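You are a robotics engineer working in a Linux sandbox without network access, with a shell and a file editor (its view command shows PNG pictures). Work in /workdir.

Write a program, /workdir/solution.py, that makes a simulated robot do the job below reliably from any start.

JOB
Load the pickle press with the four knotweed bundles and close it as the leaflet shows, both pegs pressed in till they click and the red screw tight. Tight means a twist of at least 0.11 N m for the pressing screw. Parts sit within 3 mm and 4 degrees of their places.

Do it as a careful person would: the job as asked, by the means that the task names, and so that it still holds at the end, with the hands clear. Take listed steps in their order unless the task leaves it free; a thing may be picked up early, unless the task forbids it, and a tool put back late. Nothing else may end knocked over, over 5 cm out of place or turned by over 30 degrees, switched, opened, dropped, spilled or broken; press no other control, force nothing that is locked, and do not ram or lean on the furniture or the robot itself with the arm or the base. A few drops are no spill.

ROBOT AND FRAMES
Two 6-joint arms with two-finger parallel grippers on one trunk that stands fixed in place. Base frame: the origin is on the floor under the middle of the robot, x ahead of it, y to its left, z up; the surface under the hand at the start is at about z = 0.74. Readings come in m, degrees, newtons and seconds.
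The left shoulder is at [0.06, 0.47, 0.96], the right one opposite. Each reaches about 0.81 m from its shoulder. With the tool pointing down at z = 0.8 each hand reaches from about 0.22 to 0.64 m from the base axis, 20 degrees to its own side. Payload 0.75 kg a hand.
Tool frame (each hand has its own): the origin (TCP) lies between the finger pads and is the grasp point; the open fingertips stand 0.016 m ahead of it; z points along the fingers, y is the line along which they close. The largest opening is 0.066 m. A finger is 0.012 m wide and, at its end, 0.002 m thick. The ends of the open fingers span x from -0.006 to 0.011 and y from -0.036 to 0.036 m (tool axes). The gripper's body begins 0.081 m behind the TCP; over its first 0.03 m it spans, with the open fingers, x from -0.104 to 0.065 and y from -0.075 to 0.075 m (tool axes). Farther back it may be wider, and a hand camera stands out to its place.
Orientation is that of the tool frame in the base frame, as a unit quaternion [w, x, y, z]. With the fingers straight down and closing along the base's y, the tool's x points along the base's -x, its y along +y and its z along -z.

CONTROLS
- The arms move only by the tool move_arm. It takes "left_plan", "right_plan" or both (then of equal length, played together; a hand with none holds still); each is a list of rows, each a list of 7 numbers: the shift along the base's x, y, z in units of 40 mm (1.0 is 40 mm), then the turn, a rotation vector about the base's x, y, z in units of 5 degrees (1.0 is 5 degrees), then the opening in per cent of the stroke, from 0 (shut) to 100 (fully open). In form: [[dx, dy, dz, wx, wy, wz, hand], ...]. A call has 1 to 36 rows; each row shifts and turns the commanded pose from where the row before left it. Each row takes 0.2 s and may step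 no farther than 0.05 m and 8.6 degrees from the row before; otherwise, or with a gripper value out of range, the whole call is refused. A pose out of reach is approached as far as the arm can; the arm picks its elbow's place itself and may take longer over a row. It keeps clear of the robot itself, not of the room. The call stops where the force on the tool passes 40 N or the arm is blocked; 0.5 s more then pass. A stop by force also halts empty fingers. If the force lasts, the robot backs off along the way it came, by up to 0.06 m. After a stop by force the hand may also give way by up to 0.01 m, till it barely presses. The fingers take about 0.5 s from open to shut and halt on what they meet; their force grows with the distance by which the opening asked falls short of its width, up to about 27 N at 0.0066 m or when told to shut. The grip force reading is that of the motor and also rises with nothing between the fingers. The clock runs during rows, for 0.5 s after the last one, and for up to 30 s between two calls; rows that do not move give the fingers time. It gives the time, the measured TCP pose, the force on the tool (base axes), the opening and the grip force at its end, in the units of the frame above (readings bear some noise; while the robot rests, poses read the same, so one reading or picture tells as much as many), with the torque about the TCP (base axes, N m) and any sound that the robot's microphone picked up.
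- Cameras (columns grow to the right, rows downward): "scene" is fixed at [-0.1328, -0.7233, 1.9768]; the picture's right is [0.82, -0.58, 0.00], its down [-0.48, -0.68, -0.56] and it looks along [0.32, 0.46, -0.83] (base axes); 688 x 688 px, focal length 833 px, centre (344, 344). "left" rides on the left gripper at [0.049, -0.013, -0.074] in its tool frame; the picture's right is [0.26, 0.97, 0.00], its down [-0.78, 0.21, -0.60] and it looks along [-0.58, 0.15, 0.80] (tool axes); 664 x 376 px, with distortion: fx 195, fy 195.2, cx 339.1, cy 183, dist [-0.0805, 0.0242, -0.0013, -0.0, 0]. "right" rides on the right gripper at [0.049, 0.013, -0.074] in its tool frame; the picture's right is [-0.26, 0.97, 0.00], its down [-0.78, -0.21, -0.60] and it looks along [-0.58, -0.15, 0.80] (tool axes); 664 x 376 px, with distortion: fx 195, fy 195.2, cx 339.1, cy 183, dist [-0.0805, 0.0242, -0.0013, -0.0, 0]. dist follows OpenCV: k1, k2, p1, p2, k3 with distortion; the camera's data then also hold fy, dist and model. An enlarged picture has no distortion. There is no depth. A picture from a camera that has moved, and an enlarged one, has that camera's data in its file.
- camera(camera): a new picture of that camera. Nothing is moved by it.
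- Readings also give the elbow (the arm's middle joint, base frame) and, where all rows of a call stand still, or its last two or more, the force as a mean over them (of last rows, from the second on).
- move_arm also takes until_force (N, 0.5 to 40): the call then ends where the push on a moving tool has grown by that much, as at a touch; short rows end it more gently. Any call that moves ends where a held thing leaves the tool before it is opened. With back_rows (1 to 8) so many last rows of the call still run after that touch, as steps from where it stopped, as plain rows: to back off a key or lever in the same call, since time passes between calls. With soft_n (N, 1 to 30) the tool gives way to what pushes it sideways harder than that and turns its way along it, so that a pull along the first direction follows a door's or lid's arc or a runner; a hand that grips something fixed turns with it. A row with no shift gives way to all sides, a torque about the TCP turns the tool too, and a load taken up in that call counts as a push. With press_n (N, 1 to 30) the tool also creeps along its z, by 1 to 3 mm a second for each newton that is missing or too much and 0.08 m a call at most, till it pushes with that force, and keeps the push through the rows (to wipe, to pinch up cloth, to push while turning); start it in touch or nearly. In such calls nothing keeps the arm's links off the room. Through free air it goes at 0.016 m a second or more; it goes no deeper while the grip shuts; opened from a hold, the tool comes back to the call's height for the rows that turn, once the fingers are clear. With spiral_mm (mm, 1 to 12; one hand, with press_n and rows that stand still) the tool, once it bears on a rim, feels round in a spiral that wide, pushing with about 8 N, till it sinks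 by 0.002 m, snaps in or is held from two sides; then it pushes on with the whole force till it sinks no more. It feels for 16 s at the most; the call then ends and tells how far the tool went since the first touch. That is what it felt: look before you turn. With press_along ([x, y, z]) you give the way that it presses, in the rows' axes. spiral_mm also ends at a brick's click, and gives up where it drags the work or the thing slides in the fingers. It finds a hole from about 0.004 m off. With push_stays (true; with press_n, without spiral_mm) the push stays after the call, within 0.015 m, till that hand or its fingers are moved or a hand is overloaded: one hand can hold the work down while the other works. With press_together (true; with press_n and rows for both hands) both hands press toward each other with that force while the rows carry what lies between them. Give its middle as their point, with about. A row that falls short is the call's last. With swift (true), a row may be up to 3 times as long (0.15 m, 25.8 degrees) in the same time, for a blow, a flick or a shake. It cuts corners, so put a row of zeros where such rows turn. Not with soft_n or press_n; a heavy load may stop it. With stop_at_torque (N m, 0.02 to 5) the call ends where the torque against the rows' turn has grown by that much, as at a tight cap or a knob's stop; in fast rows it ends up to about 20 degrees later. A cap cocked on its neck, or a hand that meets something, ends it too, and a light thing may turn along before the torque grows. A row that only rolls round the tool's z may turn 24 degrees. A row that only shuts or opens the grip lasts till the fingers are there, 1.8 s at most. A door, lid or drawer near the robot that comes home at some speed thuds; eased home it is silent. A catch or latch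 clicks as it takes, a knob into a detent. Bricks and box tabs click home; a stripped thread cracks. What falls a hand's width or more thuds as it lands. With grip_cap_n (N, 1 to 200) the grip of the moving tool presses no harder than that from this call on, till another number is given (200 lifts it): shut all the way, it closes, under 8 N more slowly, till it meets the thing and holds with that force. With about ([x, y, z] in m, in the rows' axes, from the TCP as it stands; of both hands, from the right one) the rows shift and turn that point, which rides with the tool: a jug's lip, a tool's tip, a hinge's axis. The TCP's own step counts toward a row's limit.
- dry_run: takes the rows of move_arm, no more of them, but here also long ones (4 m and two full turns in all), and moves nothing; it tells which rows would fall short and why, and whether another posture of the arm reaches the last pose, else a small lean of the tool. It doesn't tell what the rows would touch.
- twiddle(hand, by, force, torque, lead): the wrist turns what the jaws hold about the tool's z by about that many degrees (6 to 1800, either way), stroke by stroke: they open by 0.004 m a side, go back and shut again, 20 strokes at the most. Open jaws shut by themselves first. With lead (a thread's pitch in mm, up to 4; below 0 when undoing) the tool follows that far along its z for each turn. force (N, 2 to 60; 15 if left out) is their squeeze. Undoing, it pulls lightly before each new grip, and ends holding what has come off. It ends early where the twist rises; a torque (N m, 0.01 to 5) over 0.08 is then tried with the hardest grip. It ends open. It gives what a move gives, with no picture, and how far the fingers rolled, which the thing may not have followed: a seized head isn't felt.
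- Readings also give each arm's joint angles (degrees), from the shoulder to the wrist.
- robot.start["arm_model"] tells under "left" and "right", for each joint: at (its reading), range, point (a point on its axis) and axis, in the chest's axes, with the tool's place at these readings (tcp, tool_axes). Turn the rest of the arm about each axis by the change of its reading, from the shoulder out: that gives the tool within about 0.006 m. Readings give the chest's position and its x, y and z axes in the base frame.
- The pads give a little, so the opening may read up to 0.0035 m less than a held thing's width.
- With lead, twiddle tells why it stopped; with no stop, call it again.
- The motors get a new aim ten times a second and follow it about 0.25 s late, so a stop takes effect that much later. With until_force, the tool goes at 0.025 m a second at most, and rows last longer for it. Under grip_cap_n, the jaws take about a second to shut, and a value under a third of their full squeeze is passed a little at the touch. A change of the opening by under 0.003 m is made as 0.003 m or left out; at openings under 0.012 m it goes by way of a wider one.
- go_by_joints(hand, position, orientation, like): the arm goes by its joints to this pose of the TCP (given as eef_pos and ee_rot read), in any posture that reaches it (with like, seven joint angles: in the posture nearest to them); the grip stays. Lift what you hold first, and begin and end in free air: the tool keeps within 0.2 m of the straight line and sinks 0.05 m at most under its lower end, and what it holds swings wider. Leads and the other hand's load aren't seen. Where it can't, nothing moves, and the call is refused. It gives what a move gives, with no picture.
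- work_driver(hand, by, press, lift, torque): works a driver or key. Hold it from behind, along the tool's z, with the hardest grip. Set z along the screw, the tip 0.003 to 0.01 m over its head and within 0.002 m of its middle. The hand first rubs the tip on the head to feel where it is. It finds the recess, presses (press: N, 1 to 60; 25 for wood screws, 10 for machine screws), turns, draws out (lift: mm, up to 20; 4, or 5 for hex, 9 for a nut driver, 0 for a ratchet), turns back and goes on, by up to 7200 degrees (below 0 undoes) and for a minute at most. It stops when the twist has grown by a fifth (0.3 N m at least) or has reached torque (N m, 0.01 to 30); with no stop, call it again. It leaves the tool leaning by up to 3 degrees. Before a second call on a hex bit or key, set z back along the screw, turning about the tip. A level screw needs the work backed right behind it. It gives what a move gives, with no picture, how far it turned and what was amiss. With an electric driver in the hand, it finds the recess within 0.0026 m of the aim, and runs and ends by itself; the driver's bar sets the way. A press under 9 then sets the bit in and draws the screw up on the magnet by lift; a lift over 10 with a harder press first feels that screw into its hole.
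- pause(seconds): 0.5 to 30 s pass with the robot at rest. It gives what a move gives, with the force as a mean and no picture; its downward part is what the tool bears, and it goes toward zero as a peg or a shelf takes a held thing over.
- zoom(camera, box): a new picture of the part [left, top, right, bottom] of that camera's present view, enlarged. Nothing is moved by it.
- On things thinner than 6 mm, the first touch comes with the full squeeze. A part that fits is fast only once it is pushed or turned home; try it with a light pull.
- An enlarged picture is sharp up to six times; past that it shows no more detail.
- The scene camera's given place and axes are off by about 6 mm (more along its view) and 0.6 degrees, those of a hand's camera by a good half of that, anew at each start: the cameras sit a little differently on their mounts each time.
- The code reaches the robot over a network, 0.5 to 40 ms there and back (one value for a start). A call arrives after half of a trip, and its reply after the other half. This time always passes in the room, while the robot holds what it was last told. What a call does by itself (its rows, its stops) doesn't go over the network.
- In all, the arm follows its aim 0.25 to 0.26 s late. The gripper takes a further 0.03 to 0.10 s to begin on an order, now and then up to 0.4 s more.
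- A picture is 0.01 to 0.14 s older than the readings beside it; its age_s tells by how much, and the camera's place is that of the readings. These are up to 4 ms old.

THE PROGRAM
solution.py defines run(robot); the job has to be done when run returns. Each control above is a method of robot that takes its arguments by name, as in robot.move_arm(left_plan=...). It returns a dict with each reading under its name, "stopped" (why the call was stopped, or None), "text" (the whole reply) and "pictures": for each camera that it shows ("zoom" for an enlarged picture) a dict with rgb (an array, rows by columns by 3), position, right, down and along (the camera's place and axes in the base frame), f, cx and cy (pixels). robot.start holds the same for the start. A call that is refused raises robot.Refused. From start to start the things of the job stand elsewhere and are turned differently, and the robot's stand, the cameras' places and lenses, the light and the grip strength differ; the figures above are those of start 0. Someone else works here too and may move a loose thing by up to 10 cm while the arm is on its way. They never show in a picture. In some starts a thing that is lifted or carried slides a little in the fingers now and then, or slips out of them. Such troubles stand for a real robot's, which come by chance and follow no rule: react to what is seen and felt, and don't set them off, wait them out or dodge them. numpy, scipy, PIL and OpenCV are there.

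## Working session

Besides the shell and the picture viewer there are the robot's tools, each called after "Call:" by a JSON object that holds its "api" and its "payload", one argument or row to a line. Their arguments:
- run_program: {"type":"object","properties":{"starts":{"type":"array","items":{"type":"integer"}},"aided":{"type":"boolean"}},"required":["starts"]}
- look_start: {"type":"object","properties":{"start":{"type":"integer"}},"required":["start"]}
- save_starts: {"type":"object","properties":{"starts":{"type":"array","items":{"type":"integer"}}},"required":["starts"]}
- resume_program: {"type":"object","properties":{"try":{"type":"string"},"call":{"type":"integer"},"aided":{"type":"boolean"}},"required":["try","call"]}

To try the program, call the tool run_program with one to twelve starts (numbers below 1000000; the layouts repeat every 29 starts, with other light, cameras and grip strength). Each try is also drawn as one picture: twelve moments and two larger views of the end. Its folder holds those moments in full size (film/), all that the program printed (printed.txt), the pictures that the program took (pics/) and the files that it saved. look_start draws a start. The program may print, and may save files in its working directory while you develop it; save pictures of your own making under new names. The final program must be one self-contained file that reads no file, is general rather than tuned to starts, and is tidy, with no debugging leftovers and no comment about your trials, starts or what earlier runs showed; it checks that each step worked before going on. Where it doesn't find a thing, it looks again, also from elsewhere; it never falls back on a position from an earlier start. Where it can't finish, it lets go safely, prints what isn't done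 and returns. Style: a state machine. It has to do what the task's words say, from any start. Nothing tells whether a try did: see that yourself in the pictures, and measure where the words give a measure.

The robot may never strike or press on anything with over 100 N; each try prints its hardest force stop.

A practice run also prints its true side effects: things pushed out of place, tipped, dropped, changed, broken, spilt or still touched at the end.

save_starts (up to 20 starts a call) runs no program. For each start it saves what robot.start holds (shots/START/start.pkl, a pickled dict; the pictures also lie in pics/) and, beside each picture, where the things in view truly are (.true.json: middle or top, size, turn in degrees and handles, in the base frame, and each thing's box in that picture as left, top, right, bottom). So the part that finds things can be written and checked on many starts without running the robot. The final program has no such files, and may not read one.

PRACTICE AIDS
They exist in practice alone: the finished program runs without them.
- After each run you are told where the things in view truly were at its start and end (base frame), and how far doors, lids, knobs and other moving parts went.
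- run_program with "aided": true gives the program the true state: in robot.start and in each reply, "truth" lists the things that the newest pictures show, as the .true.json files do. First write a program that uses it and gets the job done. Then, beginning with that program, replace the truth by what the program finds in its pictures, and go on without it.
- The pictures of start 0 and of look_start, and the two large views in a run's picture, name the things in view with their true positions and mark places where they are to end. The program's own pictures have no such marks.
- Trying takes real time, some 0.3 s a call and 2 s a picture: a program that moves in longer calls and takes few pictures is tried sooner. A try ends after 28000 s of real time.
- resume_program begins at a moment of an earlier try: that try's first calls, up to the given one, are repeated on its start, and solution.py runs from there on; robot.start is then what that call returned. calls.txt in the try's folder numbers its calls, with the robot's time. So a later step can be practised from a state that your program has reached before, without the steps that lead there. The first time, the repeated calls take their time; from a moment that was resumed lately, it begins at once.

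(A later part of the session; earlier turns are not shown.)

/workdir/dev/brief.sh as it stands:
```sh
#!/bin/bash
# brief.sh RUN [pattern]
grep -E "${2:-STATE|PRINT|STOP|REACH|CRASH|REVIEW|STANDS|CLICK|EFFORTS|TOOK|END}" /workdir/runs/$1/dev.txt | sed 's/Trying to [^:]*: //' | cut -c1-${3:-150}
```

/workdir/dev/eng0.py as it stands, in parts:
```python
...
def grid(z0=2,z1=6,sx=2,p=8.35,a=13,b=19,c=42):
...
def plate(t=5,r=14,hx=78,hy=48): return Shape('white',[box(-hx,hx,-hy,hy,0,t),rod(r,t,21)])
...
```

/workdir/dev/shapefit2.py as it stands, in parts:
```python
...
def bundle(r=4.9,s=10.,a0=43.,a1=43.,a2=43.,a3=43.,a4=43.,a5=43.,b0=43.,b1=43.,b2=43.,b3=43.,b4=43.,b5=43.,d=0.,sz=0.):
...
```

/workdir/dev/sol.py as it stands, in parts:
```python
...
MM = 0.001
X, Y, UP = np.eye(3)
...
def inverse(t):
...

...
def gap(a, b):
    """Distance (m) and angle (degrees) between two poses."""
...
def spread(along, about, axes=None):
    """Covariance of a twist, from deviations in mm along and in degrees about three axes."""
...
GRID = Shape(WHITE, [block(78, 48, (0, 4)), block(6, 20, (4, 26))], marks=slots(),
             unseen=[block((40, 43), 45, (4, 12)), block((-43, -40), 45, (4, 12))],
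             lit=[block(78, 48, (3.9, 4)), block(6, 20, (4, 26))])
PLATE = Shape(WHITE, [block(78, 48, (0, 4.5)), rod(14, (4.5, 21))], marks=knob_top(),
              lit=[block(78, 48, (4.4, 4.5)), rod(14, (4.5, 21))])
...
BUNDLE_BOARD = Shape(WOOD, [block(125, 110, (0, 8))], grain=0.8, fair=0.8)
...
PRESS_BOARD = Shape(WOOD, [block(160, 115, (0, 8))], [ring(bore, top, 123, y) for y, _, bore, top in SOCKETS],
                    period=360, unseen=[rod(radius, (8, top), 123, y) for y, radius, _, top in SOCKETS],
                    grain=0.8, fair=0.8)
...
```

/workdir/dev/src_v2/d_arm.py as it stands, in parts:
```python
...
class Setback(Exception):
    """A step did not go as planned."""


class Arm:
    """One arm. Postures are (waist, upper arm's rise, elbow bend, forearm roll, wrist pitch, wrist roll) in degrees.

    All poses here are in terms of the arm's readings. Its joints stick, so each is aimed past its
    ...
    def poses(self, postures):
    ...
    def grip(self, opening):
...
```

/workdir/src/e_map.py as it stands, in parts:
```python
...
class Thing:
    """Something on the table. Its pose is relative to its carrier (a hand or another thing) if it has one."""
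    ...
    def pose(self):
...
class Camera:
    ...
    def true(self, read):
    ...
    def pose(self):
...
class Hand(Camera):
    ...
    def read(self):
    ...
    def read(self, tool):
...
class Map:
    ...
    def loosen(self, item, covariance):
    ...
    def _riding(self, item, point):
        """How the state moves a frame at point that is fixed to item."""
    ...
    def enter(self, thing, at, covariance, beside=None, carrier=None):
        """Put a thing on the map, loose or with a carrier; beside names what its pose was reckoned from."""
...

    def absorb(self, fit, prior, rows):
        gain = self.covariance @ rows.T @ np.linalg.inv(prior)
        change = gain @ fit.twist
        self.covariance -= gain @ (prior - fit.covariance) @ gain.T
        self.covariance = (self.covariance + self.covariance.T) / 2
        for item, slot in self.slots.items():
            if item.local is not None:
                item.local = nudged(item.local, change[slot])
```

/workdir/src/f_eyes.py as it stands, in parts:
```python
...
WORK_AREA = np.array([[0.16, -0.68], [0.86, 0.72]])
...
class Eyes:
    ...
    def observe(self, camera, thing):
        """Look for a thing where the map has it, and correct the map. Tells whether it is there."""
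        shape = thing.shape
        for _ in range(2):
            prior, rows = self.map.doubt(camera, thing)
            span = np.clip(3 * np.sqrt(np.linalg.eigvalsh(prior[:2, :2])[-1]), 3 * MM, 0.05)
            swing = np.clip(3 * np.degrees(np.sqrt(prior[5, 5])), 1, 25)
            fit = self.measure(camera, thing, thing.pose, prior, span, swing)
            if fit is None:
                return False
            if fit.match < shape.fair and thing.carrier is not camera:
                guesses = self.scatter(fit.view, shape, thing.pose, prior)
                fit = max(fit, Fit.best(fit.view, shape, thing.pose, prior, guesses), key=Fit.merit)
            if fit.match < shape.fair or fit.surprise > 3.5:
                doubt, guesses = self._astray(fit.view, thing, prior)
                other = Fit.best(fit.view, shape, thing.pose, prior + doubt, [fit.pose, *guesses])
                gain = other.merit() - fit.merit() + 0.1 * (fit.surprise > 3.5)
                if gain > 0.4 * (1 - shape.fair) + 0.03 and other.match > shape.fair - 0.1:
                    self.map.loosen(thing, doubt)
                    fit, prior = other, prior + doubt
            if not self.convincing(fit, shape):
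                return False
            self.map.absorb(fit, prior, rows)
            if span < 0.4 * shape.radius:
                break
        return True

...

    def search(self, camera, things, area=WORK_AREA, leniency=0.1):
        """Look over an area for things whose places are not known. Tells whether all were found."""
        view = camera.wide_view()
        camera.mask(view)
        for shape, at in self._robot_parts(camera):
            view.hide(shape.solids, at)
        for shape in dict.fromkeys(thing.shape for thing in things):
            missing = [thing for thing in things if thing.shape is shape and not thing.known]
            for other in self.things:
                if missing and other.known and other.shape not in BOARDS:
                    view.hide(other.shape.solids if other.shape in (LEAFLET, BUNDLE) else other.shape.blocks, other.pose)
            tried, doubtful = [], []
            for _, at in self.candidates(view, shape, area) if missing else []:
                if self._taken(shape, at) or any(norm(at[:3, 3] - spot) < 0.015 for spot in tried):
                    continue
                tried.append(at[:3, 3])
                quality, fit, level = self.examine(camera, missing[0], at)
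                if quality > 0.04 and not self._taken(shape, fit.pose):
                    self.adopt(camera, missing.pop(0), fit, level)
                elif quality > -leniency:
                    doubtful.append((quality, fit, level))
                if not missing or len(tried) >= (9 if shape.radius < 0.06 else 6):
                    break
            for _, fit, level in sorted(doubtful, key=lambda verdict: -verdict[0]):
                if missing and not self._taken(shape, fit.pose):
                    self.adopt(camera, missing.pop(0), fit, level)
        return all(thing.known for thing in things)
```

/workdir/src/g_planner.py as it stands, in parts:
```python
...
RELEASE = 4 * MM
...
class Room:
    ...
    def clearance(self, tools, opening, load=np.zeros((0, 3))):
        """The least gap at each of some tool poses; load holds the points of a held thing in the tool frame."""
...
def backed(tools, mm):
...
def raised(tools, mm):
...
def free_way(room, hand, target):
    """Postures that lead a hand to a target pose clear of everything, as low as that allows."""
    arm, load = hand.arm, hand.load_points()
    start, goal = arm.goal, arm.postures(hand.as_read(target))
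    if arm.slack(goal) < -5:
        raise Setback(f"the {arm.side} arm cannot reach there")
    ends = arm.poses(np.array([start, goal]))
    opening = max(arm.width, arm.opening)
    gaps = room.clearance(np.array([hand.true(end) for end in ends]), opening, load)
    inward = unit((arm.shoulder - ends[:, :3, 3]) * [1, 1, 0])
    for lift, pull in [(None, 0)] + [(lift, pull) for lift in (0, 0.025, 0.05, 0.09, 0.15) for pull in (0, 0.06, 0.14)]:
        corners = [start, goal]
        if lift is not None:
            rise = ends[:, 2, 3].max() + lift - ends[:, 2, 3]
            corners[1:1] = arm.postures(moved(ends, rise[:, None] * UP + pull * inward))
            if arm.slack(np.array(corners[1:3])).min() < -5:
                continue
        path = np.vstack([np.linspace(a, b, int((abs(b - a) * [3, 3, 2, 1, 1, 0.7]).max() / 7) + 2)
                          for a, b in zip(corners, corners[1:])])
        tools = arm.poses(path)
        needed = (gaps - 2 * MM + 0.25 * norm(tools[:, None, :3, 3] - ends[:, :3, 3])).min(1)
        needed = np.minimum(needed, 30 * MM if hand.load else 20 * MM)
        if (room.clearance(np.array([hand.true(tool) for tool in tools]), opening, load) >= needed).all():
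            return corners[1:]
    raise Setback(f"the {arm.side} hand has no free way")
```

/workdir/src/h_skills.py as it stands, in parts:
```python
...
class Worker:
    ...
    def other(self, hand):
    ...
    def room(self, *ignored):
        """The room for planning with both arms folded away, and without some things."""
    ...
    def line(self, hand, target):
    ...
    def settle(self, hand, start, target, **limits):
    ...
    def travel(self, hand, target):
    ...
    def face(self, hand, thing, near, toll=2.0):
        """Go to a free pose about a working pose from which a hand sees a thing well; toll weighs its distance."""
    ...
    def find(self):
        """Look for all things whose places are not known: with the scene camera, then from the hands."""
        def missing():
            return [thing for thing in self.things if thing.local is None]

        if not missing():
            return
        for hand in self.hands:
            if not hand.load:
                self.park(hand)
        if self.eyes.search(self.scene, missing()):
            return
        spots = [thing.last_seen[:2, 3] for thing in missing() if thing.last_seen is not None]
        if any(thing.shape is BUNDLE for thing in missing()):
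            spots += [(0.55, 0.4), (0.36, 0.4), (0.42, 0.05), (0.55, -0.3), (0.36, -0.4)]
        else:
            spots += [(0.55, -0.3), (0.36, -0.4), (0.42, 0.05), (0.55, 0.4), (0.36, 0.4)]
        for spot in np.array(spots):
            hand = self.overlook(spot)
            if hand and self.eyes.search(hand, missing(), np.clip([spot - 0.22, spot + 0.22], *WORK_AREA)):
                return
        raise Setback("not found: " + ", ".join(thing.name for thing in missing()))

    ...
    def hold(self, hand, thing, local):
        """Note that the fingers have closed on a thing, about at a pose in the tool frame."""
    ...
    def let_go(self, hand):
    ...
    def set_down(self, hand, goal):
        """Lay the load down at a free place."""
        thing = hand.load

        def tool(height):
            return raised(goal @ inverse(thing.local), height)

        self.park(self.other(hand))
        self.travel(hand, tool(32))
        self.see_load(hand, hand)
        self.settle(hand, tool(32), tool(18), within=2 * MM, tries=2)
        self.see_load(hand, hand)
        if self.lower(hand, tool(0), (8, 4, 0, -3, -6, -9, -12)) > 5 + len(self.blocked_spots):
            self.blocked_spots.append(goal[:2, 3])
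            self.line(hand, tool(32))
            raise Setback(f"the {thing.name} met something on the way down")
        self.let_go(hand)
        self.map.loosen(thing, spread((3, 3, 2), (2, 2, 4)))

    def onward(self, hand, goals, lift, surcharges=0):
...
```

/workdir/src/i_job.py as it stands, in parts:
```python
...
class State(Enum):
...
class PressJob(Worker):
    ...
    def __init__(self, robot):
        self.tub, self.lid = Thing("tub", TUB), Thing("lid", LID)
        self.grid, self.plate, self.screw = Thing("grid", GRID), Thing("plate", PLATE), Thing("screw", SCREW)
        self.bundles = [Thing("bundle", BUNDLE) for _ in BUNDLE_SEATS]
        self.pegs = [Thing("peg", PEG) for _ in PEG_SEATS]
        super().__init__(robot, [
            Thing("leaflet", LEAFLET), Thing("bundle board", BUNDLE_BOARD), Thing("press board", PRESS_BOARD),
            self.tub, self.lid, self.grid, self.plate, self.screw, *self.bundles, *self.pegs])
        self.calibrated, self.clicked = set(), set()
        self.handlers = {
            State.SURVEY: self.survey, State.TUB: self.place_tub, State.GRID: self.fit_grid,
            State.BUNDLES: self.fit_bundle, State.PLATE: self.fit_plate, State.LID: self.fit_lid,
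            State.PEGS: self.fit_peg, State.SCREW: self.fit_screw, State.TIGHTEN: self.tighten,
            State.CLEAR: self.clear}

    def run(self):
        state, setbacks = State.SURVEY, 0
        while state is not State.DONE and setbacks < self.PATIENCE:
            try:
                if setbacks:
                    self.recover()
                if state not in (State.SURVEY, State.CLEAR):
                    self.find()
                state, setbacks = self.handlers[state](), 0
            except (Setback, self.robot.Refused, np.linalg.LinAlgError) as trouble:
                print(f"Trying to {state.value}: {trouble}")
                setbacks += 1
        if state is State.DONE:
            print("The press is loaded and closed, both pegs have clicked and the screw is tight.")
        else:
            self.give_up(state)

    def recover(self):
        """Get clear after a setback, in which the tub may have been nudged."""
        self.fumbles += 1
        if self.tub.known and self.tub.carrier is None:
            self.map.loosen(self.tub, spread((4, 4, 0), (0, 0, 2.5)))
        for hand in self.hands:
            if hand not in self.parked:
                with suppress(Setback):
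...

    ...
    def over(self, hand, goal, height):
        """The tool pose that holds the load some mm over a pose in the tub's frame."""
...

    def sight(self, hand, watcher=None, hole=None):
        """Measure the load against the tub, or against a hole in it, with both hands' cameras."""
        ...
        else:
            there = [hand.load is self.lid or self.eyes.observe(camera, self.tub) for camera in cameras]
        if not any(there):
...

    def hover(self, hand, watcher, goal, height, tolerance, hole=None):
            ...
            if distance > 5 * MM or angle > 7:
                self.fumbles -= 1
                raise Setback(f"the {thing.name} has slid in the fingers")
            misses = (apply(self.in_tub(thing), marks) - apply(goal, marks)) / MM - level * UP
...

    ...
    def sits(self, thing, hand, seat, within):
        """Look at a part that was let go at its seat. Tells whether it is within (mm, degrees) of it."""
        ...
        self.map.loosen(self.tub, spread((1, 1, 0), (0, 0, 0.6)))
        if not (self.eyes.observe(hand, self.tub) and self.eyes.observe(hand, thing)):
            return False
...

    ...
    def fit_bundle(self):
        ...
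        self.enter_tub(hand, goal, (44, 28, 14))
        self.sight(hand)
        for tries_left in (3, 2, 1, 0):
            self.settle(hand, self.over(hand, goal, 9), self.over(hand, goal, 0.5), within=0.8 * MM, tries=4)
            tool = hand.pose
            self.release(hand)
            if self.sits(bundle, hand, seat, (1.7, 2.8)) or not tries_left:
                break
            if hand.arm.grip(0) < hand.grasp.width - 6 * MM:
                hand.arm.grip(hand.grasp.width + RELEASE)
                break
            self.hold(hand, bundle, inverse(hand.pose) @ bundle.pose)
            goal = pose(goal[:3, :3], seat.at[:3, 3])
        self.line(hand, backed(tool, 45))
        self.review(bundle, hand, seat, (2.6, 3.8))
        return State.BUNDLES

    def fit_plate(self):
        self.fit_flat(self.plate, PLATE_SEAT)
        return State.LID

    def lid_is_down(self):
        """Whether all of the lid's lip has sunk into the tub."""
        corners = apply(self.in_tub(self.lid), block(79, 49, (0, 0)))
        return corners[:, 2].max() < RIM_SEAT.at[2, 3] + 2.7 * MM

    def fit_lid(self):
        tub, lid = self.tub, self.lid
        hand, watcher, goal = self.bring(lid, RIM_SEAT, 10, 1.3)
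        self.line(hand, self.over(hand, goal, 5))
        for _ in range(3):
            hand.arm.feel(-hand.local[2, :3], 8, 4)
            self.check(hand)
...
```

```bash
cd /workdir; cp -r src dev/src_v3; python3 - <<'E'
import re
def sub(f,a,b,n=1):
    s=open('src/'+f).read(); assert s.count(a)>=1,(f,a); assert n!=1 or s.count(a)==1,(f,a,s.count(a)); open('src/'+f,'w').write(s.replace(a,b))
# free_way: fall back on the roomiest safe way
sub('g_planner.py','''    for lift, pull in [(None, 0)] + [(lift, pull) for lift in (0, 0.025, 0.05, 0.09, 0.15) for pull in (0, 0.06, 0.14)]:
        corners''','''    detours = [(lift, pull) for lift in (0, 0.025, 0.05, 0.09, 0.15) for pull in (0, 0.06, 0.14, -0.05)]
    narrow = []
    for lift, pull in [(None, 0), *detours]:
        corners''')
sub('g_planner.py','''        if (room.clearance(np.array([hand.true(tool) for tool in tools]), opening, load) >= needed).all():
            return corners[1:]
    raise Setback(f"the {arm.side} hand has no free way")''','''        found = room.clearance(np.array([hand.true(tool) for tool in tools]), opening, load)
        if (found >= needed).all():
            return corners[1:]
        if (found >= np.minimum(needed, np.clip(gaps.min() - 2 * MM, 4 * MM, 10 * MM))).all():
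            narrow.append((np.maximum(needed - found, 0).sum(), corners[1:]))
    if not narrow:
        raise Setback(f"the {arm.side} hand has no free way")
    return min(narrow, key=lambda way: way[0])[1]''')
# touch measurement
sub('e_map.py','''    def absorb(self, fit, prior, rows):
        gain = self.covariance @ rows.T @ np.linalg.inv(prior)
        change = gain @ fit.twist
        self.covariance -= gain @ (prior - fit.covariance) @ gain.T
        self.covariance = (self.covariance + self.covariance.T) / 2
''','''    def absorb(self, fit, prior, rows):
        gain = self.covariance @ rows.T @ np.linalg.inv(prior)
        self._correct(gain @ fit.twist, gain @ (prior - fit.covariance) @ gain.T)

    def touch(self, thing, height):
        """Take in that a thing was felt to be at a height."""
        shared = self.covariance @ self._riding(thing, thing.pose[:3, 3])[2]
        gain = shared / (self._riding(thing, thing.pose[:3, 3])[2] @ shared + MM ** 2)
        self._correct(gain * (height - thing.pose[2, 3]), np.outer(gain, shared))

    def _correct(self, change, learnt):
        self.covariance -= learnt
        self.covariance = (self.covariance + self.covariance.T) / 2
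''')
sub('h_skills.py','''        self.let_go(hand)
        self.map.loosen(thing, spread((3, 3, 2), (2, 2, 4)))
''','''        self.map.loosen(thing, spread((0, 0, 2), 0))
        self.map.touch(thing, goal[2, 3])
        self.let_go(hand)
        thing.local = pose(goal[:3, :3], np.r_[thing.pose[:2, 3], goal[2, 3]])
        self.map.loosen(thing, spread((3, 3, 0.5), (1, 1, 4)))
''')
sub('h_skills.py','''        if self.eyes.search(self.scene, missing()):
            return
''','''        leniency = min(0.1 + 0.02 * self.fumbles, 0.25)
        if self.eyes.search(self.scene, missing(), WORK_AREA, leniency):
            return
''')
sub('h_skills.py','''np.clip([spot - 0.22, spot + 0.22], *WORK_AREA)):''','''np.clip([spot - 0.22, spot + 0.22], *WORK_AREA), leniency):''')
sub('f_eyes.py','def search(self, camera, things, area=WORK_AREA, leniency=0.1):','def search(self, camera, things, area, leniency=0.1):')
sub('f_eyes.py','''                if gain > 0.4 * (1 - shape.fair) + 0.03 and other.match''','''                seated = isinstance(thing.carrier, Thing) and shape in (GRID, PLATE)
                if gain > 0.4 * (1 - shape.fair) + 0.03 + 0.07 * seated and other.match''')
sub('i_job.py','Thing("bundle board", BUNDLE_BOARD), Thing("press board", PRESS_BOARD),','Thing("press board", PRESS_BOARD), Thing("bundle board", BUNDLE_BOARD),')
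sub('d_arm.py','''    """A step did not go as planned."""
''','''    """A step did not go as planned."""


class Slide(Setback):
    """A held thing has moved in the fingers, so that its way has to be planned anew."""
''')
sub('i_job.py','''                self.fumbles -= 1
                raise Setback(f"the {thing.name} has slid in the fingers")''','''                raise Slide(f"the {thing.name} has slid in the fingers")''')
sub('i_job.py','''                setbacks += 1
        if state''','''                setbacks += 1
                self.fumbles += not isinstance(trouble, Slide)
        if state''')
sub('i_job.py','''        self.fumbles += 1
        if self.tub.known''','''        if self.tub.known''')
sub('i_job.py','''    def sight(self, hand, watcher=None, hole=None):''','''    def see_tub(self, camera):
        """Bring a camera into step with the tub, by its rim and by the grid while that is in sight."""
        bare = self.grid.carrier is self.tub and self.plate.carrier is not self.tub
        return any([self.eyes.observe(camera, thing) for thing in [self.tub] + [self.grid] * bare])

    def sight(self, hand, watcher=None, hole=None):''')
sub('i_job.py','hand.load is self.lid or self.eyes.observe(camera, self.tub) for camera','hand.load is self.lid or self.see_tub(camera) for camera')
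sub('i_job.py','if not (self.eyes.observe(hand, self.tub) and self.eyes.observe(hand, thing)):','if not (self.see_tub(hand) and self.eyes.observe(hand, thing)):')
s=open('src/i_job.py').read()
a=s.index("        self.sight(hand)\n        for tries_left in (3, 2, 1, 0):"); b=s.index("    def fit_plate")
s=s[:a]+'''        self.sight(hand)
        for tries_left in (3, 2, 1, 0):
            self.settle(hand, self.over(hand, goal, 9), self.over(hand, goal, 0.5), within=0.8 * MM, tries=4)
            reading = hand.arm.poses(hand.arm.goal)
            self.let_go(hand)
            self.map.loosen(self.grid, spread((0.3, 0.3, 0), (0, 0, 0.2)))
            self.face(hand, bundle, hand.pose, 1.0)
            if self.sits(bundle, hand, seat, (2.0, 3.0) if tries_left else (2.8, 3.8)):
                return State.BUNDLES
            self.map.enter(bundle, bundle.pose, spread(0.3, 0.3), beside=bundle)
            if not (tries_left and self.grip_again(hand, bundle, hand.true(reading))):
                break
            goal = pose(goal[:3, :3], seat.at[:3, 3] + MM * UP)
        raise Setback("the bundle does not sit in its place")

    def grip_again(self, hand, thing, tool):
        """Take hold of a thing once more from the pose in which it was let go, if it still lies there."""
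        distance, angle = gap(inverse(hand.grasp.tool), inverse(tool) @ thing.pose)
        if distance > 7 * MM or angle > 9:
            return False
        self.travel(hand, backed(tool, 45))
        self.settle(hand, backed(tool, 40), backed(tool, 24), tries=4)
        self.line(hand, raised(tool, -1.5))
        if hand.arm.grip(0) < hand.grasp.width - 6 * MM:
            hand.arm.grip(hand.grasp.width + RELEASE)
            self.line(hand, backed(tool, 45))
            return False
        self.hold(hand, thing, inverse(hand.pose) @ thing.pose)
        return True

'''+s[b:]
open('src/i_job.py','w').write(s)
E
python3 dev/build.py
```

```text
(no output)
```

Call:
{"api": "run_program", "payload": {
  "starts": [1,2,4,12,5,7],
  "aided": true
}}

```text
start 1: the program ran to its end; ended at 521 s after 286 calls; force stops 4, the hardest at 43 N; side effects: none; picture: runs/046_start1/film.png
truly, at the start (base frame, m): pickle press tub middle [0.404, -0.026, 0.773], turned -180.0 degrees; drain grid middle [0.378, 0.15, 0.76], turned 117.0 degrees; knotweed bundle middle [0.518, 0.332, 0.759], turned -79.0 degrees; knotweed bundle middle [0.363, 0.35, 0.762], turned 0.0 degrees; knotweed bundle middle [0.417, 0.347, 0.762], turned 3.0 degrees; knotweed bundle middle [0.547, 0.179, 0.754], turned -165.0 degrees; pressing plate middle [0.41, -0.189, 0.758], turned 0.0 degrees; pickle press lid middle [0.41, -0.309, 0.761], turned 0.0 degrees; locking peg middle [0.622, -0.484, 0.75], turned 127.0 degrees; locking peg middle [0.477, -0.515, 0.75], turned 159.0 degrees; pressing screw middle [0.449, -0.441, 0.761], turned -88.0 degrees; knotweed bundle board middle [0.392, 0.286, 0.744], turned -88.0 degrees; pickle press leaflet middle [0.682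, 0.005, 0.873], turned -84.0 degrees; pickle press board middle [0.41, -0.293, 0.754], turned -90.0 degrees
truly, at the end (base frame, m): pickle press tub middle [0.402, -0.037, 0.773], turned -172.0 degrees; drain grid middle [0.402, -0.037, 0.757], turned 8.0 degrees; knotweed bundle middle [0.462, -0.024, 0.762], turned -173.0 degrees; knotweed bundle middle [0.338, -0.045, 0.762], turned 8.0 degrees; knotweed bundle middle [0.417, 0.347, 0.762], turned 3.0 degrees; knotweed bundle middle [0.547, 0.179, 0.754], turned -165.0 degrees; pressing plate middle [0.41, -0.189, 0.758], turned 0.0 degrees; pickle press lid middle [0.41, -0.309, 0.761], turned 0.0 degrees; locking peg middle [0.622, -0.484, 0.75], turned 127.0 degrees; locking peg middle [0.477, -0.515, 0.75], turned 159.0 degrees; pressing screw middle [0.449, -0.441, 0.761], turned -88.0 degrees; knotweed bundle board middle [0.392, 0.286, 0.744], turned -88.0 degrees; pickle press board middle [0.41, -0.293, 0.754], turned -90.0 degrees
[286] Not done: lay the four bundles on the grid; put the plate on the bundles; put the lid on; press both pegs in till they click; put the screw into the lid; tighten the screw

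start 2: the program ran to its end; ended at 1103 s after 716 calls; force stops 0; side effects: none; picture: runs/046_start2/film.png
truly, at the start (base frame, m): pickle press tub middle [0.407, 0.12, 0.773], turned -167.0 degrees; drain grid middle [0.4, 0.317, 0.761], turned -3.0 degrees; knotweed bundle middle [0.265, 0.496, 0.754], turned -4.0 degrees; knotweed bundle middle [0.38, 0.446, 0.762], turned -5.0 degrees; knotweed bundle middle [0.434, 0.439, 0.762], turned -2.0 degrees; knotweed bundle middle [0.499, 0.471, 0.762], turned -31.0 degrees; pressing plate middle [0.368, -0.062, 0.758], turned 6.0 degrees; pickle press lid middle [0.381, -0.181, 0.761], turned 6.0 degrees; locking peg middle [0.325, -0.315, 0.758], turned 15.0 degrees; locking peg middle [0.483, -0.433, 0.75], turned -67.0 degrees; pressing screw middle [0.337, -0.394, 0.753], turned 48.0 degrees; pickle press board middle [0.379, -0.165, 0.754], turned -84.0 degrees; knotweed bundle board middle [0.404, 0.379, 0.744], turned -93.0 degrees; pickle press leaflet middle [0.682, 0.163, 0.873], turned -92.0 degrees
truly, at the end (base frame, m): pickle press tub middle [0.382, 0.136, 0.773], turned 160.0 degrees; drain grid middle [0.383, 0.137, 0.757], turned 160.0 degrees; knotweed bundle middle [0.326, 0.156, 0.762], turned -20.0 degrees; knotweed bundle middle [0.44, 0.115, 0.762], turned 162.0 degrees; knotweed bundle middle [0.361, 0.144, 0.762], turned -19.0 degrees; knotweed bundle middle [0.405, 0.126, 0.762], turned 160.0 degrees; pressing plate middle [0.384, 0.137, 0.786], turned -20.0 degrees; pickle press lid middle [0.382, 0.135, 0.813], turned -20.0 degrees; locking peg middle [0.324, -0.313, 0.758], turned 105.0 degrees; locking peg middle [0.473, 0.101, 0.815],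 turned -99.0 degrees; pressing screw middle [0.337, -0.394, 0.753], turned 48.0 degrees; pickle press board middle [0.38, -0.165, 0.754], turned -84.0 degrees; knotweed bundle board middle [0.404, 0.379, 0.744], turned -93.0 degrees
[716] Not done: press both pegs in till they click; put the screw into the lid; tighten the screw

start 4: the program ran to its end; ended at 1452 s after 961 calls; force stops 0; side effects: none; picture: runs/046_start4/film.png
truly, at the start (base frame, m): pickle press tub middle [0.409, 0.067, 0.773], turned -143.0 degrees; drain grid middle [0.391, 0.267, 0.761], turned 0.0 degrees; knotweed bundle middle [0.306, 0.415, 0.762], turned 11.0 degrees; knotweed bundle middle [0.364, 0.394, 0.762], turned -2.0 degrees; knotweed bundle middle [0.418, 0.39, 0.762], turned 1.0 degrees; knotweed bundle middle [0.507, 0.439, 0.761], turned 131.0 degrees; pressing plate middle [0.368, -0.116, 0.758], turned 2.0 degrees; pickle press lid middle [0.387, -0.248, 0.761], turned 3.0 degrees; locking peg middle [0.348, -0.361, 0.758], turned -87.0 degrees; locking peg middle [0.539, -0.077, 0.75], turned -104.0 degrees; pressing screw middle [0.337, -0.459, 0.753], turned 33.0 degrees; pickle press board middle [0.386, -0.232, 0.754], turned -87.0 degrees; knotweed bundle board middle [0.391, 0.329, 0.744], turned -90.0 degrees; pickle press leaflet middle [0.679, 0.041, 0.873], turned -89.0 degrees
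truly, at the end (base frame, m): pickle press tub middle [0.369, 0.088, 0.773], turned 179.0 degrees; drain grid middle [0.37, 0.087, 0.757], turned 179.0 degrees; knotweed bundle middle [0.344, 0.09, 0.762], turned 179.0 degrees; knotweed bundle middle [0.43, 0.086, 0.762], turned 180.0 degrees; knotweed bundle middle [0.309, 0.088, 0.762], turned 2.0 degrees; knotweed bundle middle [0.394, 0.087, 0.762], turned 0.0 degrees; pressing plate middle [0.369, 0.086, 0.786], turned -1.0 degrees; pickle press lid middle [0.37, 0.088, 0.813], turned 179.0 degrees; locking peg middle [0.465, 0.085, 0.811], turned -164.0 degrees; locking peg middle [0.273, 0.09, 0.811], turned -64.0 degrees; pressing screw middle [0.37, 0.088, 0.821], turned -179.0 degrees; pickle press board middle [0.386, -0.232, 0.754], turned -87.0 degrees; knotweed bundle board middle [0.391, 0.329, 0.744], turned -90.0 degrees
[961] The press is loaded and closed, both pegs have clicked and the screw is tight.

start 12: the program ran to its end; ended at 1330 s after 888 calls; force stops 0; side effects: none; picture: runs/046_start12/film.png
truly, at the start (base frame, m): pickle press tub middle [0.42, 0.105, 0.773], turned -92.0 degrees; drain grid middle [0.468, 0.291, 0.761], turned 172.0 degrees; knotweed bundle middle [0.298, 0.48, 0.762], turned 13.0 degrees; knotweed bundle middle [0.372, 0.443, 0.762], turned -3.0 degrees; knotweed bundle middle [0.426, 0.439, 0.762], turned 0.0 degrees; knotweed bundle middle [0.526, 0.482, 0.759], turned 60.0 degrees; pressing plate middle [0.416, -0.084, 0.758], turned -1.0 degrees; pickle press lid middle [0.414, -0.204, 0.761], turned -1.0 degrees; locking peg middle [0.658, -0.265, 0.75], turned -114.0 degrees; locking peg middle [0.379, -0.337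, 0.758], turned 57.0 degrees; pressing screw middle [0.501, -0.418, 0.753], turned 150.0 degrees; pickle press board middle [0.414, -0.188, 0.754], turned -91.0 degrees; knotweed bundle board middle [0.398, 0.378, 0.744], turned -91.0 degrees; pickle press leaflet middle [0.679, 0.08, 0.873], turned -91.0 degrees
truly, at the end (base frame, m): pickle press tub middle [0.403, 0.101, 0.773], turned -101.0 degrees; drain grid middle [0.402, 0.103, 0.757], turned -101.0 degrees; knotweed bundle middle [0.397, 0.08, 0.762], turned -100.0 degrees; knotweed bundle middle [0.406, 0.124, 0.762], turned -101.0 degrees; knotweed bundle middle [0.393, 0.042, 0.762], turned -101.0 degrees; pressing plate middle [0.401, 0.102, 0.786], turned 79.0 degrees; pickle press lid middle [0.403, 0.101, 0.813], turned 79.0 degrees; locking peg middle [0.421, 0.195, 0.812], turned -168.0 degrees; pressing screw middle [0.403, 0.101, 0.821], turned 170.0 degrees; pickle press board middle [0.414, -0.188, 0.754], turned -91.0 degrees; knotweed bundle board middle [0.398, 0.378, 0.744], turned -91.0 degrees
[888] The press is loaded and closed, both pegs have clicked and the screw is tight.

start 5: the program ran to its end; ended at 1292 s after 896 calls; force stops 0; side effects: none; picture: runs/046_start5/film.png
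truly, at the start (base frame, m): pickle press tub middle [0.488, 0.009, 0.773], turned -4.0 degrees; drain grid middle [0.446, 0.193, 0.76], turned 101.0 degrees; knotweed bundle middle [0.396, 0.39, 0.762], turned 5.0 degrees; knotweed bundle middle [0.45, 0.397, 0.762], turned 1.0 degrees; knotweed bundle middle [0.504, 0.396, 0.762], turned 4.0 degrees; knotweed bundle middle [0.598, 0.422, 0.76], turned -70.0 degrees; pressing plate middle [0.425, -0.126, 0.758], turned 177.0 degrees; pickle press lid middle [0.46, -0.25, 0.761], turned -3.0 degrees; locking peg middle [0.565, -0.44, 0.75], turned -51.0 degrees; locking peg middle [0.308, -0.437, 0.75], turned 96.0 degrees; pressing screw middle [0.632, -0.376, 0.753], turned 113.0 degrees; knotweed bundle board middle [0.48, 0.334, 0.744], turned -87.0 degrees; pickle press board middle [0.461, -0.234, 0.754], turned -93.0 degrees
truly, at the end (base frame, m): pickle press tub middle [0.442, 0.033, 0.773], turned -2.0 degrees; drain grid middle [0.441, 0.035, 0.757], turned -2.0 degrees; knotweed bundle middle [0.502, 0.031, 0.762], turned 178.0 degrees; knotweed bundle middle [0.42, 0.036, 0.762], turned 177.0 degrees; knotweed bundle middle [0.465, 0.031, 0.762], turned -2.0 degrees; knotweed bundle middle [0.38, 0.036, 0.762], turned 180.0 degrees; pressing plate middle [0.44, 0.032, 0.786], turned 177.0 degrees; pickle press lid middle [0.443, 0.033, 0.813], turned -2.0 degrees; locking peg middle [0.346, 0.037, 0.811], turned -155.0 degrees; locking peg middle [0.54, 0.027, 0.817], turned -148.0 degrees; pressing screw middle [0.632, -0.376, 0.753], turned 113.0 degrees; pickle press board middle [0.461, -0.234, 0.754], turned -93.0 degrees
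[896] Not done: press both pegs in till they click; put the screw into the lid; tighten the screw

start 7: the program ran to its end; ended at 1717 s after 1286 calls; force stops 0; side effects: none; picture: runs/046_start7/film.png
truly, at the start (base frame, m): pickle press tub middle [0.451, 0.046, 0.773], turned -12.0 degrees; drain grid middle [0.46, 0.266, 0.761], turned 0.0 degrees; knotweed bundle middle [0.379, 0.388, 0.762], turned 2.0 degrees; knotweed bundle middle [0.433, 0.393, 0.762], turned -2.0 degrees; knotweed bundle middle [0.487, 0.389, 0.762], turned 1.0 degrees; knotweed bundle middle [0.663, 0.429, 0.754], turned -68.0 degrees; pressing plate middle [0.397, -0.108, 0.758], turned -3.0 degrees; pickle press lid middle [0.437, -0.237, 0.761], turned -2.0 degrees; locking peg middle [0.599, -0.4, 0.75], turned -17.0 degrees; locking peg middle [0.327, -0.339, 0.758], turned -105.0 degrees; pressing screw middle [0.665, -0.324, 0.753], turned 172.0 degrees; pickle press board middle [0.438, -0.221, 0.754], turned -92.0 degrees; knotweed bundle board middle [0.46, 0.328, 0.744], turned -90.0 degrees
truly, at the end (base frame, m): pickle press tub middle [0.407, 0.077, 0.773], turned -40.0 degrees; drain grid middle [0.407, 0.076, 0.757], turned -41.0 degrees; knotweed bundle middle [0.361, 0.117, 0.762], turned -41.0 degrees; knotweed bundle middle [0.454, 0.036, 0.762], turned 139.0 degrees; knotweed bundle middle [0.39, 0.092, 0.762], turned -39.0 degrees; knotweed bundle middle [0.425, 0.06, 0.762], turned 140.0 degrees; pressing plate middle [0.407, 0.079, 0.786], turned -40.0 degrees; pickle press lid middle [0.407, 0.076, 0.813], turned -41.0 degrees; locking peg middle [0.334, 0.138, 0.812], turned -149.0 degrees; locking peg middle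 [0.472, 0.012, 0.819], turned -125.0 degrees; pressing screw middle [0.665, -0.324, 0.753], turned 172.0 degrees; pickle press board middle [0.438, -0.221, 0.754], turned -92.0 degrees
[1286] Not done: press both pegs in till they click; put the screw into the lid; tighten the screw
```

```bash
cd /workdir; for s in 1 4 12; do echo == $s; dev/brief.sh 046_start$s "PRINT|STOP|REACH|CRASH|REVIEW|STANDS|CLICK|TWIST|END|SOUND" 150; done
```

```text
== 1
[125 139] REVIEW True grid [-1.3  1.1  4. ] yaw 0.1 tilt 0.1 TRUE [-1.  1.  4.] yaw 1 tilt 0
[171 222] REVIEW True bundle [60.5  0.3 21.5] yaw 0.7 tilt 0.1 TRUE [59. -0. 22.] yaw 1 tilt 0
[215 301] REVIEW False bundle [-62.1  -2.8  21.7] yaw 3.1 tilt 0.9 TRUE [-61.3  -3.8  22. ] yaw 2 tilt 0
[215 301] PRINT the bundle does not sit in its place
[222 332] STOP stopped in row 4 (left hand): the force on the tool passed its limit at 40 N (the readings are from after the stop); the commanded pose
[223 333] PRINT the left arm was held back: stopped in row 4 (left hand): the force on the tool passed its limit at 40 N (the readings are from after 
[231 362] STOP stopped in row 5 (left hand): the force on the tool passed its limit at 43 N (the readings are from after the stop); the commanded pose
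[232 363] PRINT the left arm was held back: stopped in row 5 (left hand): the force on the tool passed its limit at 43 N (the readings are from after 
[240 387] STOP stopped in row 7 (left hand): the force on the tool passed its limit at 40 N (the readings are from after the stop); the commanded pose
[241 388] PRINT the left arm was held back: stopped in row 7 (left hand): the force on the tool passed its limit at 40 N (the readings are from after 
[257 437] PRINT the fingers met something on the way to the bundle
[264 459] STOP stopped in row 9 (right hand): the force on the tool passed its limit at 40 N (the readings are from after the stop); the commanded pos
[265 460] PRINT the right arm was held back: stopped in row 9 (right hand): the force on the tool passed its limit at 40 N (the readings are from afte
[284 513] STOP stopped in row 5 (left hand): the held thing left the tool; the commanded pose is now the measured one
[285 514] PRINT the bundle slipped out of the fingers
[286 521] PRINT Not done: lay the four bundles on the grid; put the plate on the bundles; put the lid on; press both pegs in till they click; put the 
[286 521] END t 585 cpu 180
== 4
[104 153] REVIEW True grid [ 0.  -0.4  4.1] yaw 0.2 tilt 0.0 TRUE [ 0. -1.  4.] yaw 0 tilt 0
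[144 225] REVIEW True bundle [60.9 -0.2 21.5] yaw 0.7 tilt 0.3 TRUE [60. -1. 22.] yaw 1 tilt 0
[188 300] REVIEW True bundle [-60.1  -0.8  21.6] yaw 2.2 tilt 0.2 TRUE [-60.  -1.  22.] yaw 2 tilt 0
[225 370] REVIEW True bundle [24.8  0.2 21.7] yaw 0.7 tilt 0.2 TRUE [25. -1. 22.] yaw 1 tilt 0
[247 418] PRINT the bundle has slid in the fingers
[271 447] REVIEW False bundle [-22.9   2.6  21.4] yaw 0.9 tilt 0.2 TRUE [-23.   3.  22.] yaw 1 tilt 0
[271 447] PRINT the bundle does not sit in its place
[302 518] PRINT the bundle caught on the tub
[328 556] REVIEW True bundle [-24.2   1.5  21.6] yaw 0.5 tilt 0.2 TRUE [-24.   2.  22.] yaw 1 tilt 0
[366 617] PRINT the plate caught on the tub
[391 649] PRINT the plate caught on the tub
[428 696] REVIEW True plate [ 0.6 -0.8 35.1] yaw -0.1 tilt 0.5 TRUE [ 1.  -2.  35.5] yaw 0 tilt 0
[594 925] PRINT the peg could not be lined up
[633 970] SOUND heard: snap
[634 971] CLICK True
[641 974] STANDS True peg [96.5  0.4 77.7] yaw -59.6 tilt 2.3 TRUE [96.1 -1.  79. ] yaw 17 tilt 2
[732 1102] PRINT the peg could not be lined up
[786 1156] SOUND heard: snap
[787 1157] CLICK True
[793 1160] STANDS True peg [-95.5  -0.1  78.5] yaw 14.7 tilt 1.4 TRUE [-95.1  -0.7  79. ] yaw -63 tilt 1
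[892 1287] STANDS True screw [  0.1   0.  108.1] yaw -0.6 tilt 1.5 TRUE [  0.    0.  108.5] yaw -1 tilt 0
[907 1322] TWIST False [-51.  44.  68.  -1.  65.  40.] M [-0.04  0.04  0.03] F [0.1 0.6 7.9]
[915 1342] TWIST False [-52.  42.  66.   0.  66.  38.] M [ 0.   -0.21  0.05] F [-0.9 -0.1  6.8]
[923 1362] TWIST False [-52.  42.  67.   0.  65.  38.] M [-0.01 -0.72  0.03] F [-1.2  1.3  5.1]
[931 1383] TWIST False [-52.  42.  67.   0.  65.  38.] M [ 0.02 -0.23  0.03] F [-0.3 -0.7  7.1]
[939 1404] TWIST False [-51.  42.  67.  -0.  65.  37.] M [ 0.04 -0.06  0.04] F [-0.1  0.9  7.3]
[947 1426] TWIST False [-51.  42.  68.   0.  64.  35.] M [-0.01 -0.65  0.08] F [-1.4  0.4  5.4]
[954 1440] STOP stopped in row 3 (left hand): the torque grew by the amount asked; the commanded pose is now the measured one
[956 1442] TWIST True [ -51.   43.   70.   -1.   64. -139.] M [-0.02  0.34 -0.1 ] F [0.1 0.4 7.5]
[961 1452] PRINT The press is loaded and closed, both pegs have clicked and the screw is tight.
[961 1452] END t 1256 cpu 283
== 12
[225 217] REVIEW True grid [2.2 1.2 4. ] yaw 0.1 tilt 0.2 TRUE [2.  1.1 4. ] yaw 0 tilt 0
[262 287] REVIEW True bundle [61.8  1.3 21.7] yaw 1.1 tilt 0.4 TRUE [63.   1.2 22. ] yaw 1 tilt 0
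[338 430] REVIEW True bundle [-60.   -0.2  21.6] yaw -0.1 tilt 0.3 TRUE [-60.   -1.1  22. ] yaw -1 tilt 0
[380 499] REVIEW True bundle [23.2  0.8 21.7] yaw -0.0 tilt 0.6 TRUE [22.  -0.2 22. ] yaw 0 tilt 0
[388 513] PRINT the bundle is not where it was
[432 580] REVIEW True bundle [-22.2   1.4  21.7] yaw 0.7 tilt 0.2 TRUE [-22.1   3.2  22. ] yaw 0 tilt 0
[485 659] REVIEW True plate [-0.   1.7 35.2] yaw -0.0 tilt 0.8 TRUE [-0.1  2.  35.5] yaw 0 tilt 0
[606 875] CLICK False
[613 878] STANDS True peg [97.5 -0.6 82.9] yaw 30.5 tilt 6.5 TRUE [97.2 -1.9 84. ] yaw -72 tilt 8
[630 912] CLICK False
[633 915] PRINT the peg did not click
[650 940] CLICK False
[653 942] PRINT the peg did not click
[663 960] SOUND heard: snap
[664 961] CLICK True
[741 1072] SOUND heard: snap
[742 1073] CLICK True
[749 1077] STANDS True peg [-95.7  -0.   77.9] yaw 15.5 tilt 0.8 TRUE [-96.3   0.3  79. ] yaw -65 tilt 1
[821 1171] STANDS True screw [  0.3   0.2 108.1] yaw -89.9 tilt 1.4 TRUE [ -0.1   1.  108.5] yaw -90 tilt 0
[834 1202] TWIST False [-47.  42.  63.   1.  68.  44.] M [-0.01  0.04  0.02] F [-1.9  1.7  8.8]
[842 1223] TWIST False [-47.  41.  63.   0.  67.  43.] M [ 0.   -0.04 -0.01] F [-1.5  0.9  7.4]
[850 1244] TWIST False [-47.  41.  63.   1.  67.  43.] M [ 0.06 -0.01  0.02] F [-1.2  1.1  8.2]
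[858 1264] TWIST False [-47.  41.  64.   1.  67.  42.] M [ 0.02 -0.14  0.03] F [-1.  0.  8.]
[866 1284] TWIST False [-47.  41.  64.   1.  66.  41.] M [ 0.01 -0.13  0.05] F [0.  1.5 8.1]
[874 1305] TWIST False [-48.  41.  64.   0.  66.  40.] M [ 0.06 -0.26  0.03] F [-0.5 -0.6  8.2]
[881 1318] STOP stopped in row 4 (left hand): the torque grew by the amount asked; the commanded pose is now the measured one
[883 1319] TWIST True [ -47.   42.   66.    0.   65. -129.] M [-0.01  0.18 -0.02] F [-0.1  0.3  7.8]
[888 1330] PRINT The press is loaded and closed, both pegs have clicked and the screw is tight.
[888 1330] END t 1139 cpu 266
```

```bash
cd /workdir; for s in 2 5 7; do echo == $s; dev/brief.sh 046_start$s "PRINT|STOP|REACH|CRASH|REVIEW|STANDS|CLICK|TWIST|END|SOUND" 130; done
```

```text
== 2
[135 163] REVIEW True grid [-1.6  1.   4.1] yaw 0.3 tilt 0.2 TRUE [-1.7  1.5  4. ] yaw 0 tilt 0
[181 248] REVIEW True bundle [59.6  0.4 21.6] yaw 1.2 tilt 0.4 TRUE [59.6 -0.7 22. ] yaw 2 tilt 0
[207 310] PRINT the bundle has slid in the fingers
[233 341] REVIEW True bundle [-60.3  -1.1  21.7] yaw 1.7 tilt 0.3 TRUE [-60.2  -0.6  22. ] yaw 2 tilt 123
[281 434] REVIEW True bundle [21.7  0.2 21.5] yaw -0.1 tilt 0.1 TRUE [21.9 -0.9 22. ] yaw 0 tilt 0
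[319 498] REVIEW False bundle [-22.1  -3.7  21.6] yaw 0.2 tilt 0.1 TRUE [-21.9  -4.5  22. ] yaw 0 tilt 0
[335 525] REVIEW False bundle [-24.9  -1.2  21.6] yaw 0.7 tilt 0.1 TRUE [-25.2  -1.6  22. ] yaw 1 tilt 0
[350 549] REVIEW False bundle [-25.5  -1.2  21.6] yaw 1.1 tilt 0.1 TRUE [-25.2  -1.6  22. ] yaw 1 tilt 0
[366 575] REVIEW True bundle [-22.7   0.6  21.7] yaw 0.2 tilt 0.1 TRUE [-22.8   0.5  22. ] yaw 1 tilt 0
[413 648] PRINT the plate caught on the tub
[457 704] REVIEW True plate [ 1.9  1.5 35.2] yaw 0.1 tilt 0.3 TRUE [ 1.5  1.7 35.5] yaw 0 tilt 0
[527 848] PRINT the tub is not to be seen
[578 909] CLICK False
[586 912] STANDS True peg [96.7  0.4 82.3] yaw -0.5 tilt 0.9 TRUE [96.5  1.1 83. ] yaw -78 tilt 1
[604 949] CLICK False
[607 951] PRINT the peg did not click
[622 974] CLICK False
[625 977] PRINT the peg did not click
[640 1000] CLICK False
[643 1002] PRINT the peg did not click
[661 1031] CLICK False
[664 1033] PRINT the peg did not click
[678 1052] CLICK False
[681 1055] PRINT the peg did not click
[695 1074] CLICK False
[698 1076] PRINT the peg did not click
[712 1096] CLICK False
[715 1098] PRINT the peg did not click
[716 1103] PRINT Not done: press both pegs in till they click; put the screw into the lid; tighten the screw
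[716 1103] END t 971 cpu 228
== 5
[122 166] REVIEW True grid [ 1.4 -2.9  3.9] yaw -0.2 tilt 0.7 TRUE [ 2.1 -1.9  4. ] yaw 0 tilt 0
[161 245] REVIEW True bundle [62.1 -0.6 21.6] yaw 1.8 tilt 0.1 TRUE [61.1  0.2 22. ] yaw 2 tilt 0
[202 315] REVIEW True bundle [-60.4   0.7  21.6] yaw 0.7 tilt 0.2 TRUE [-60.1   0.9  22. ] yaw 0 tilt 0
[245 398] REVIEW True bundle [22.4 -0.4 21.7] yaw -0.1 tilt 0.2 TRUE [22.1 -0.8 22. ] yaw 0 tilt 0
[283 464] REVIEW True bundle [-23.4   1.5  21.7] yaw 0.4 tilt 0.0 TRUE [-23.2   2.4  22. ] yaw 0 tilt 0
[348 557] PRINT the plate caught on the tub
[420 638] REVIEW True plate [ 1.6  1.8 35.2] yaw 0.0 tilt 0.0 TRUE [ 1.9  2.1 35.5] yaw 0 tilt 0
[535 808] PRINT the peg could not be lined up
[593 861] PRINT the peg could not be lined up
[625 904] SOUND heard: snap
[626 904] CLICK True
[633 908] STANDS True peg [95.8 -0.7 77.9] yaw -59.0 tilt 1.0 TRUE [96.2  0.7 79. ] yaw 28 tilt 1
[744 1054] CLICK False
[751 1058] STANDS True peg [-96.7   0.3  81.7] yaw -59.9 tilt 2.2 TRUE [-96.    1.3  83. ] yaw 36 tilt 3
[768 1091] CLICK False
[771 1093] PRINT the peg did not click
[789 1126] CLICK False
[792 1128] PRINT the peg did not click
[810 1156] CLICK False
[813 1159] PRINT the peg did not click
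[831 1187] CLICK False
[834 1190] PRINT the peg did not click
[852 1218] CLICK False
[855 1220] PRINT the peg did not click
[870 1242] CLICK False
[873 1244] PRINT the peg did not click
[892 1283] CLICK False
[895 1286] PRINT the peg did not click
[896 1292] PRINT Not done: press both pegs in till they click; put the screw into the lid; tighten the screw
[896 1292] END t 1149 cpu 244
== 7
[156 206] REVIEW True grid [1.6 1.  4. ] yaw -0.1 tilt 0.2 TRUE [2.1 0.6 4. ] yaw 0 tilt 0
[194 280] REVIEW True bundle [61.6  0.6 21.7] yaw 1.1 tilt 0.2 TRUE [62.2 -0.8 22. ] yaw 1 tilt 0
[241 361] REVIEW True bundle [-60.5   0.8  21.6] yaw 0.7 tilt 0.3 TRUE [-60.8   0.7  22. ] yaw 1 tilt 0
[277 432] REVIEW False bundle [23.4 -4.5 21.5] yaw 0.8 tilt 0.3 TRUE [23.2 -4.3 22. ] yaw 0 tilt 0
[277 432] PRINT the bundle does not sit in its place
[301 483] PRINT the bundle has slid in the fingers
[327 521] REVIEW False bundle [23.8 -5.2 21.5] yaw 1.5 tilt 0.2 TRUE [24.7 -5.4 22. ] yaw 2 tilt 0
[327 521] PRINT the bundle does not sit in its place
[337 553] PRINT the fingers met something on the way to the bundle
[351 590] PRINT the fingers met something on the way to the bundle
[387 650] REVIEW False bundle [22.4  4.4 21.4] yaw 0.2 tilt 0.2 TRUE [22.   4.6 22. ] yaw 1 tilt 0
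[387 650] PRINT the bundle does not sit in its place
[427 718] REVIEW True bundle [22.9 -1.4 21.6] yaw 1.4 tilt 0.2 TRUE [22.6 -0.4 22. ] yaw 2 tilt 0
[467 789] REVIEW True bundle [-24.6  -0.2  21.7] yaw 0.1 tilt 0.2 TRUE [-24.8   0.2  22. ] yaw 0 tilt 0
[522 869] PRINT the plate has slid in the fingers
[586 948] REVIEW True plate [ 0.9 -1.5 35.4] yaw 0.1 tilt 0.2 TRUE [ 1.4 -1.5 35.5] yaw 0 tilt 0
[726 1164] CLICK False
[732 1169] STANDS True peg [96.3 -0.3 82.5] yaw -0.0 tilt 2.0 TRUE [96.3 -1.1 83. ] yaw 70 tilt 2
[751 1210] CLICK False
[754 1212] PRINT the peg did not click
[768 1240] SOUND heard: snap
[769 1241] CLICK True
[824 1328] PRINT the peg has slid in the fingers
[872 1390] CLICK False
[878 1394] STANDS False peg [-96.    0.   88.4] yaw -29.7 tilt 0.0 TRUE [-91.6   8.   79. ] yaw -85 tilt 48
[878 1394] PRINT the peg does not stand in its hole
[963 1464] PRINT the peg is not where it was
[1037 1522] PRINT the peg is not where it was
[1111 1586] PRINT the peg is not where it was
[1203 1644] PRINT not found: peg
[1285 1709] PRINT the peg is not where it was
[1286 1717] PRINT Not done: press both pegs in till they click; put the screw into the lid; tighten the screw
[1286 1717] END t 1541 cpu 419
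```

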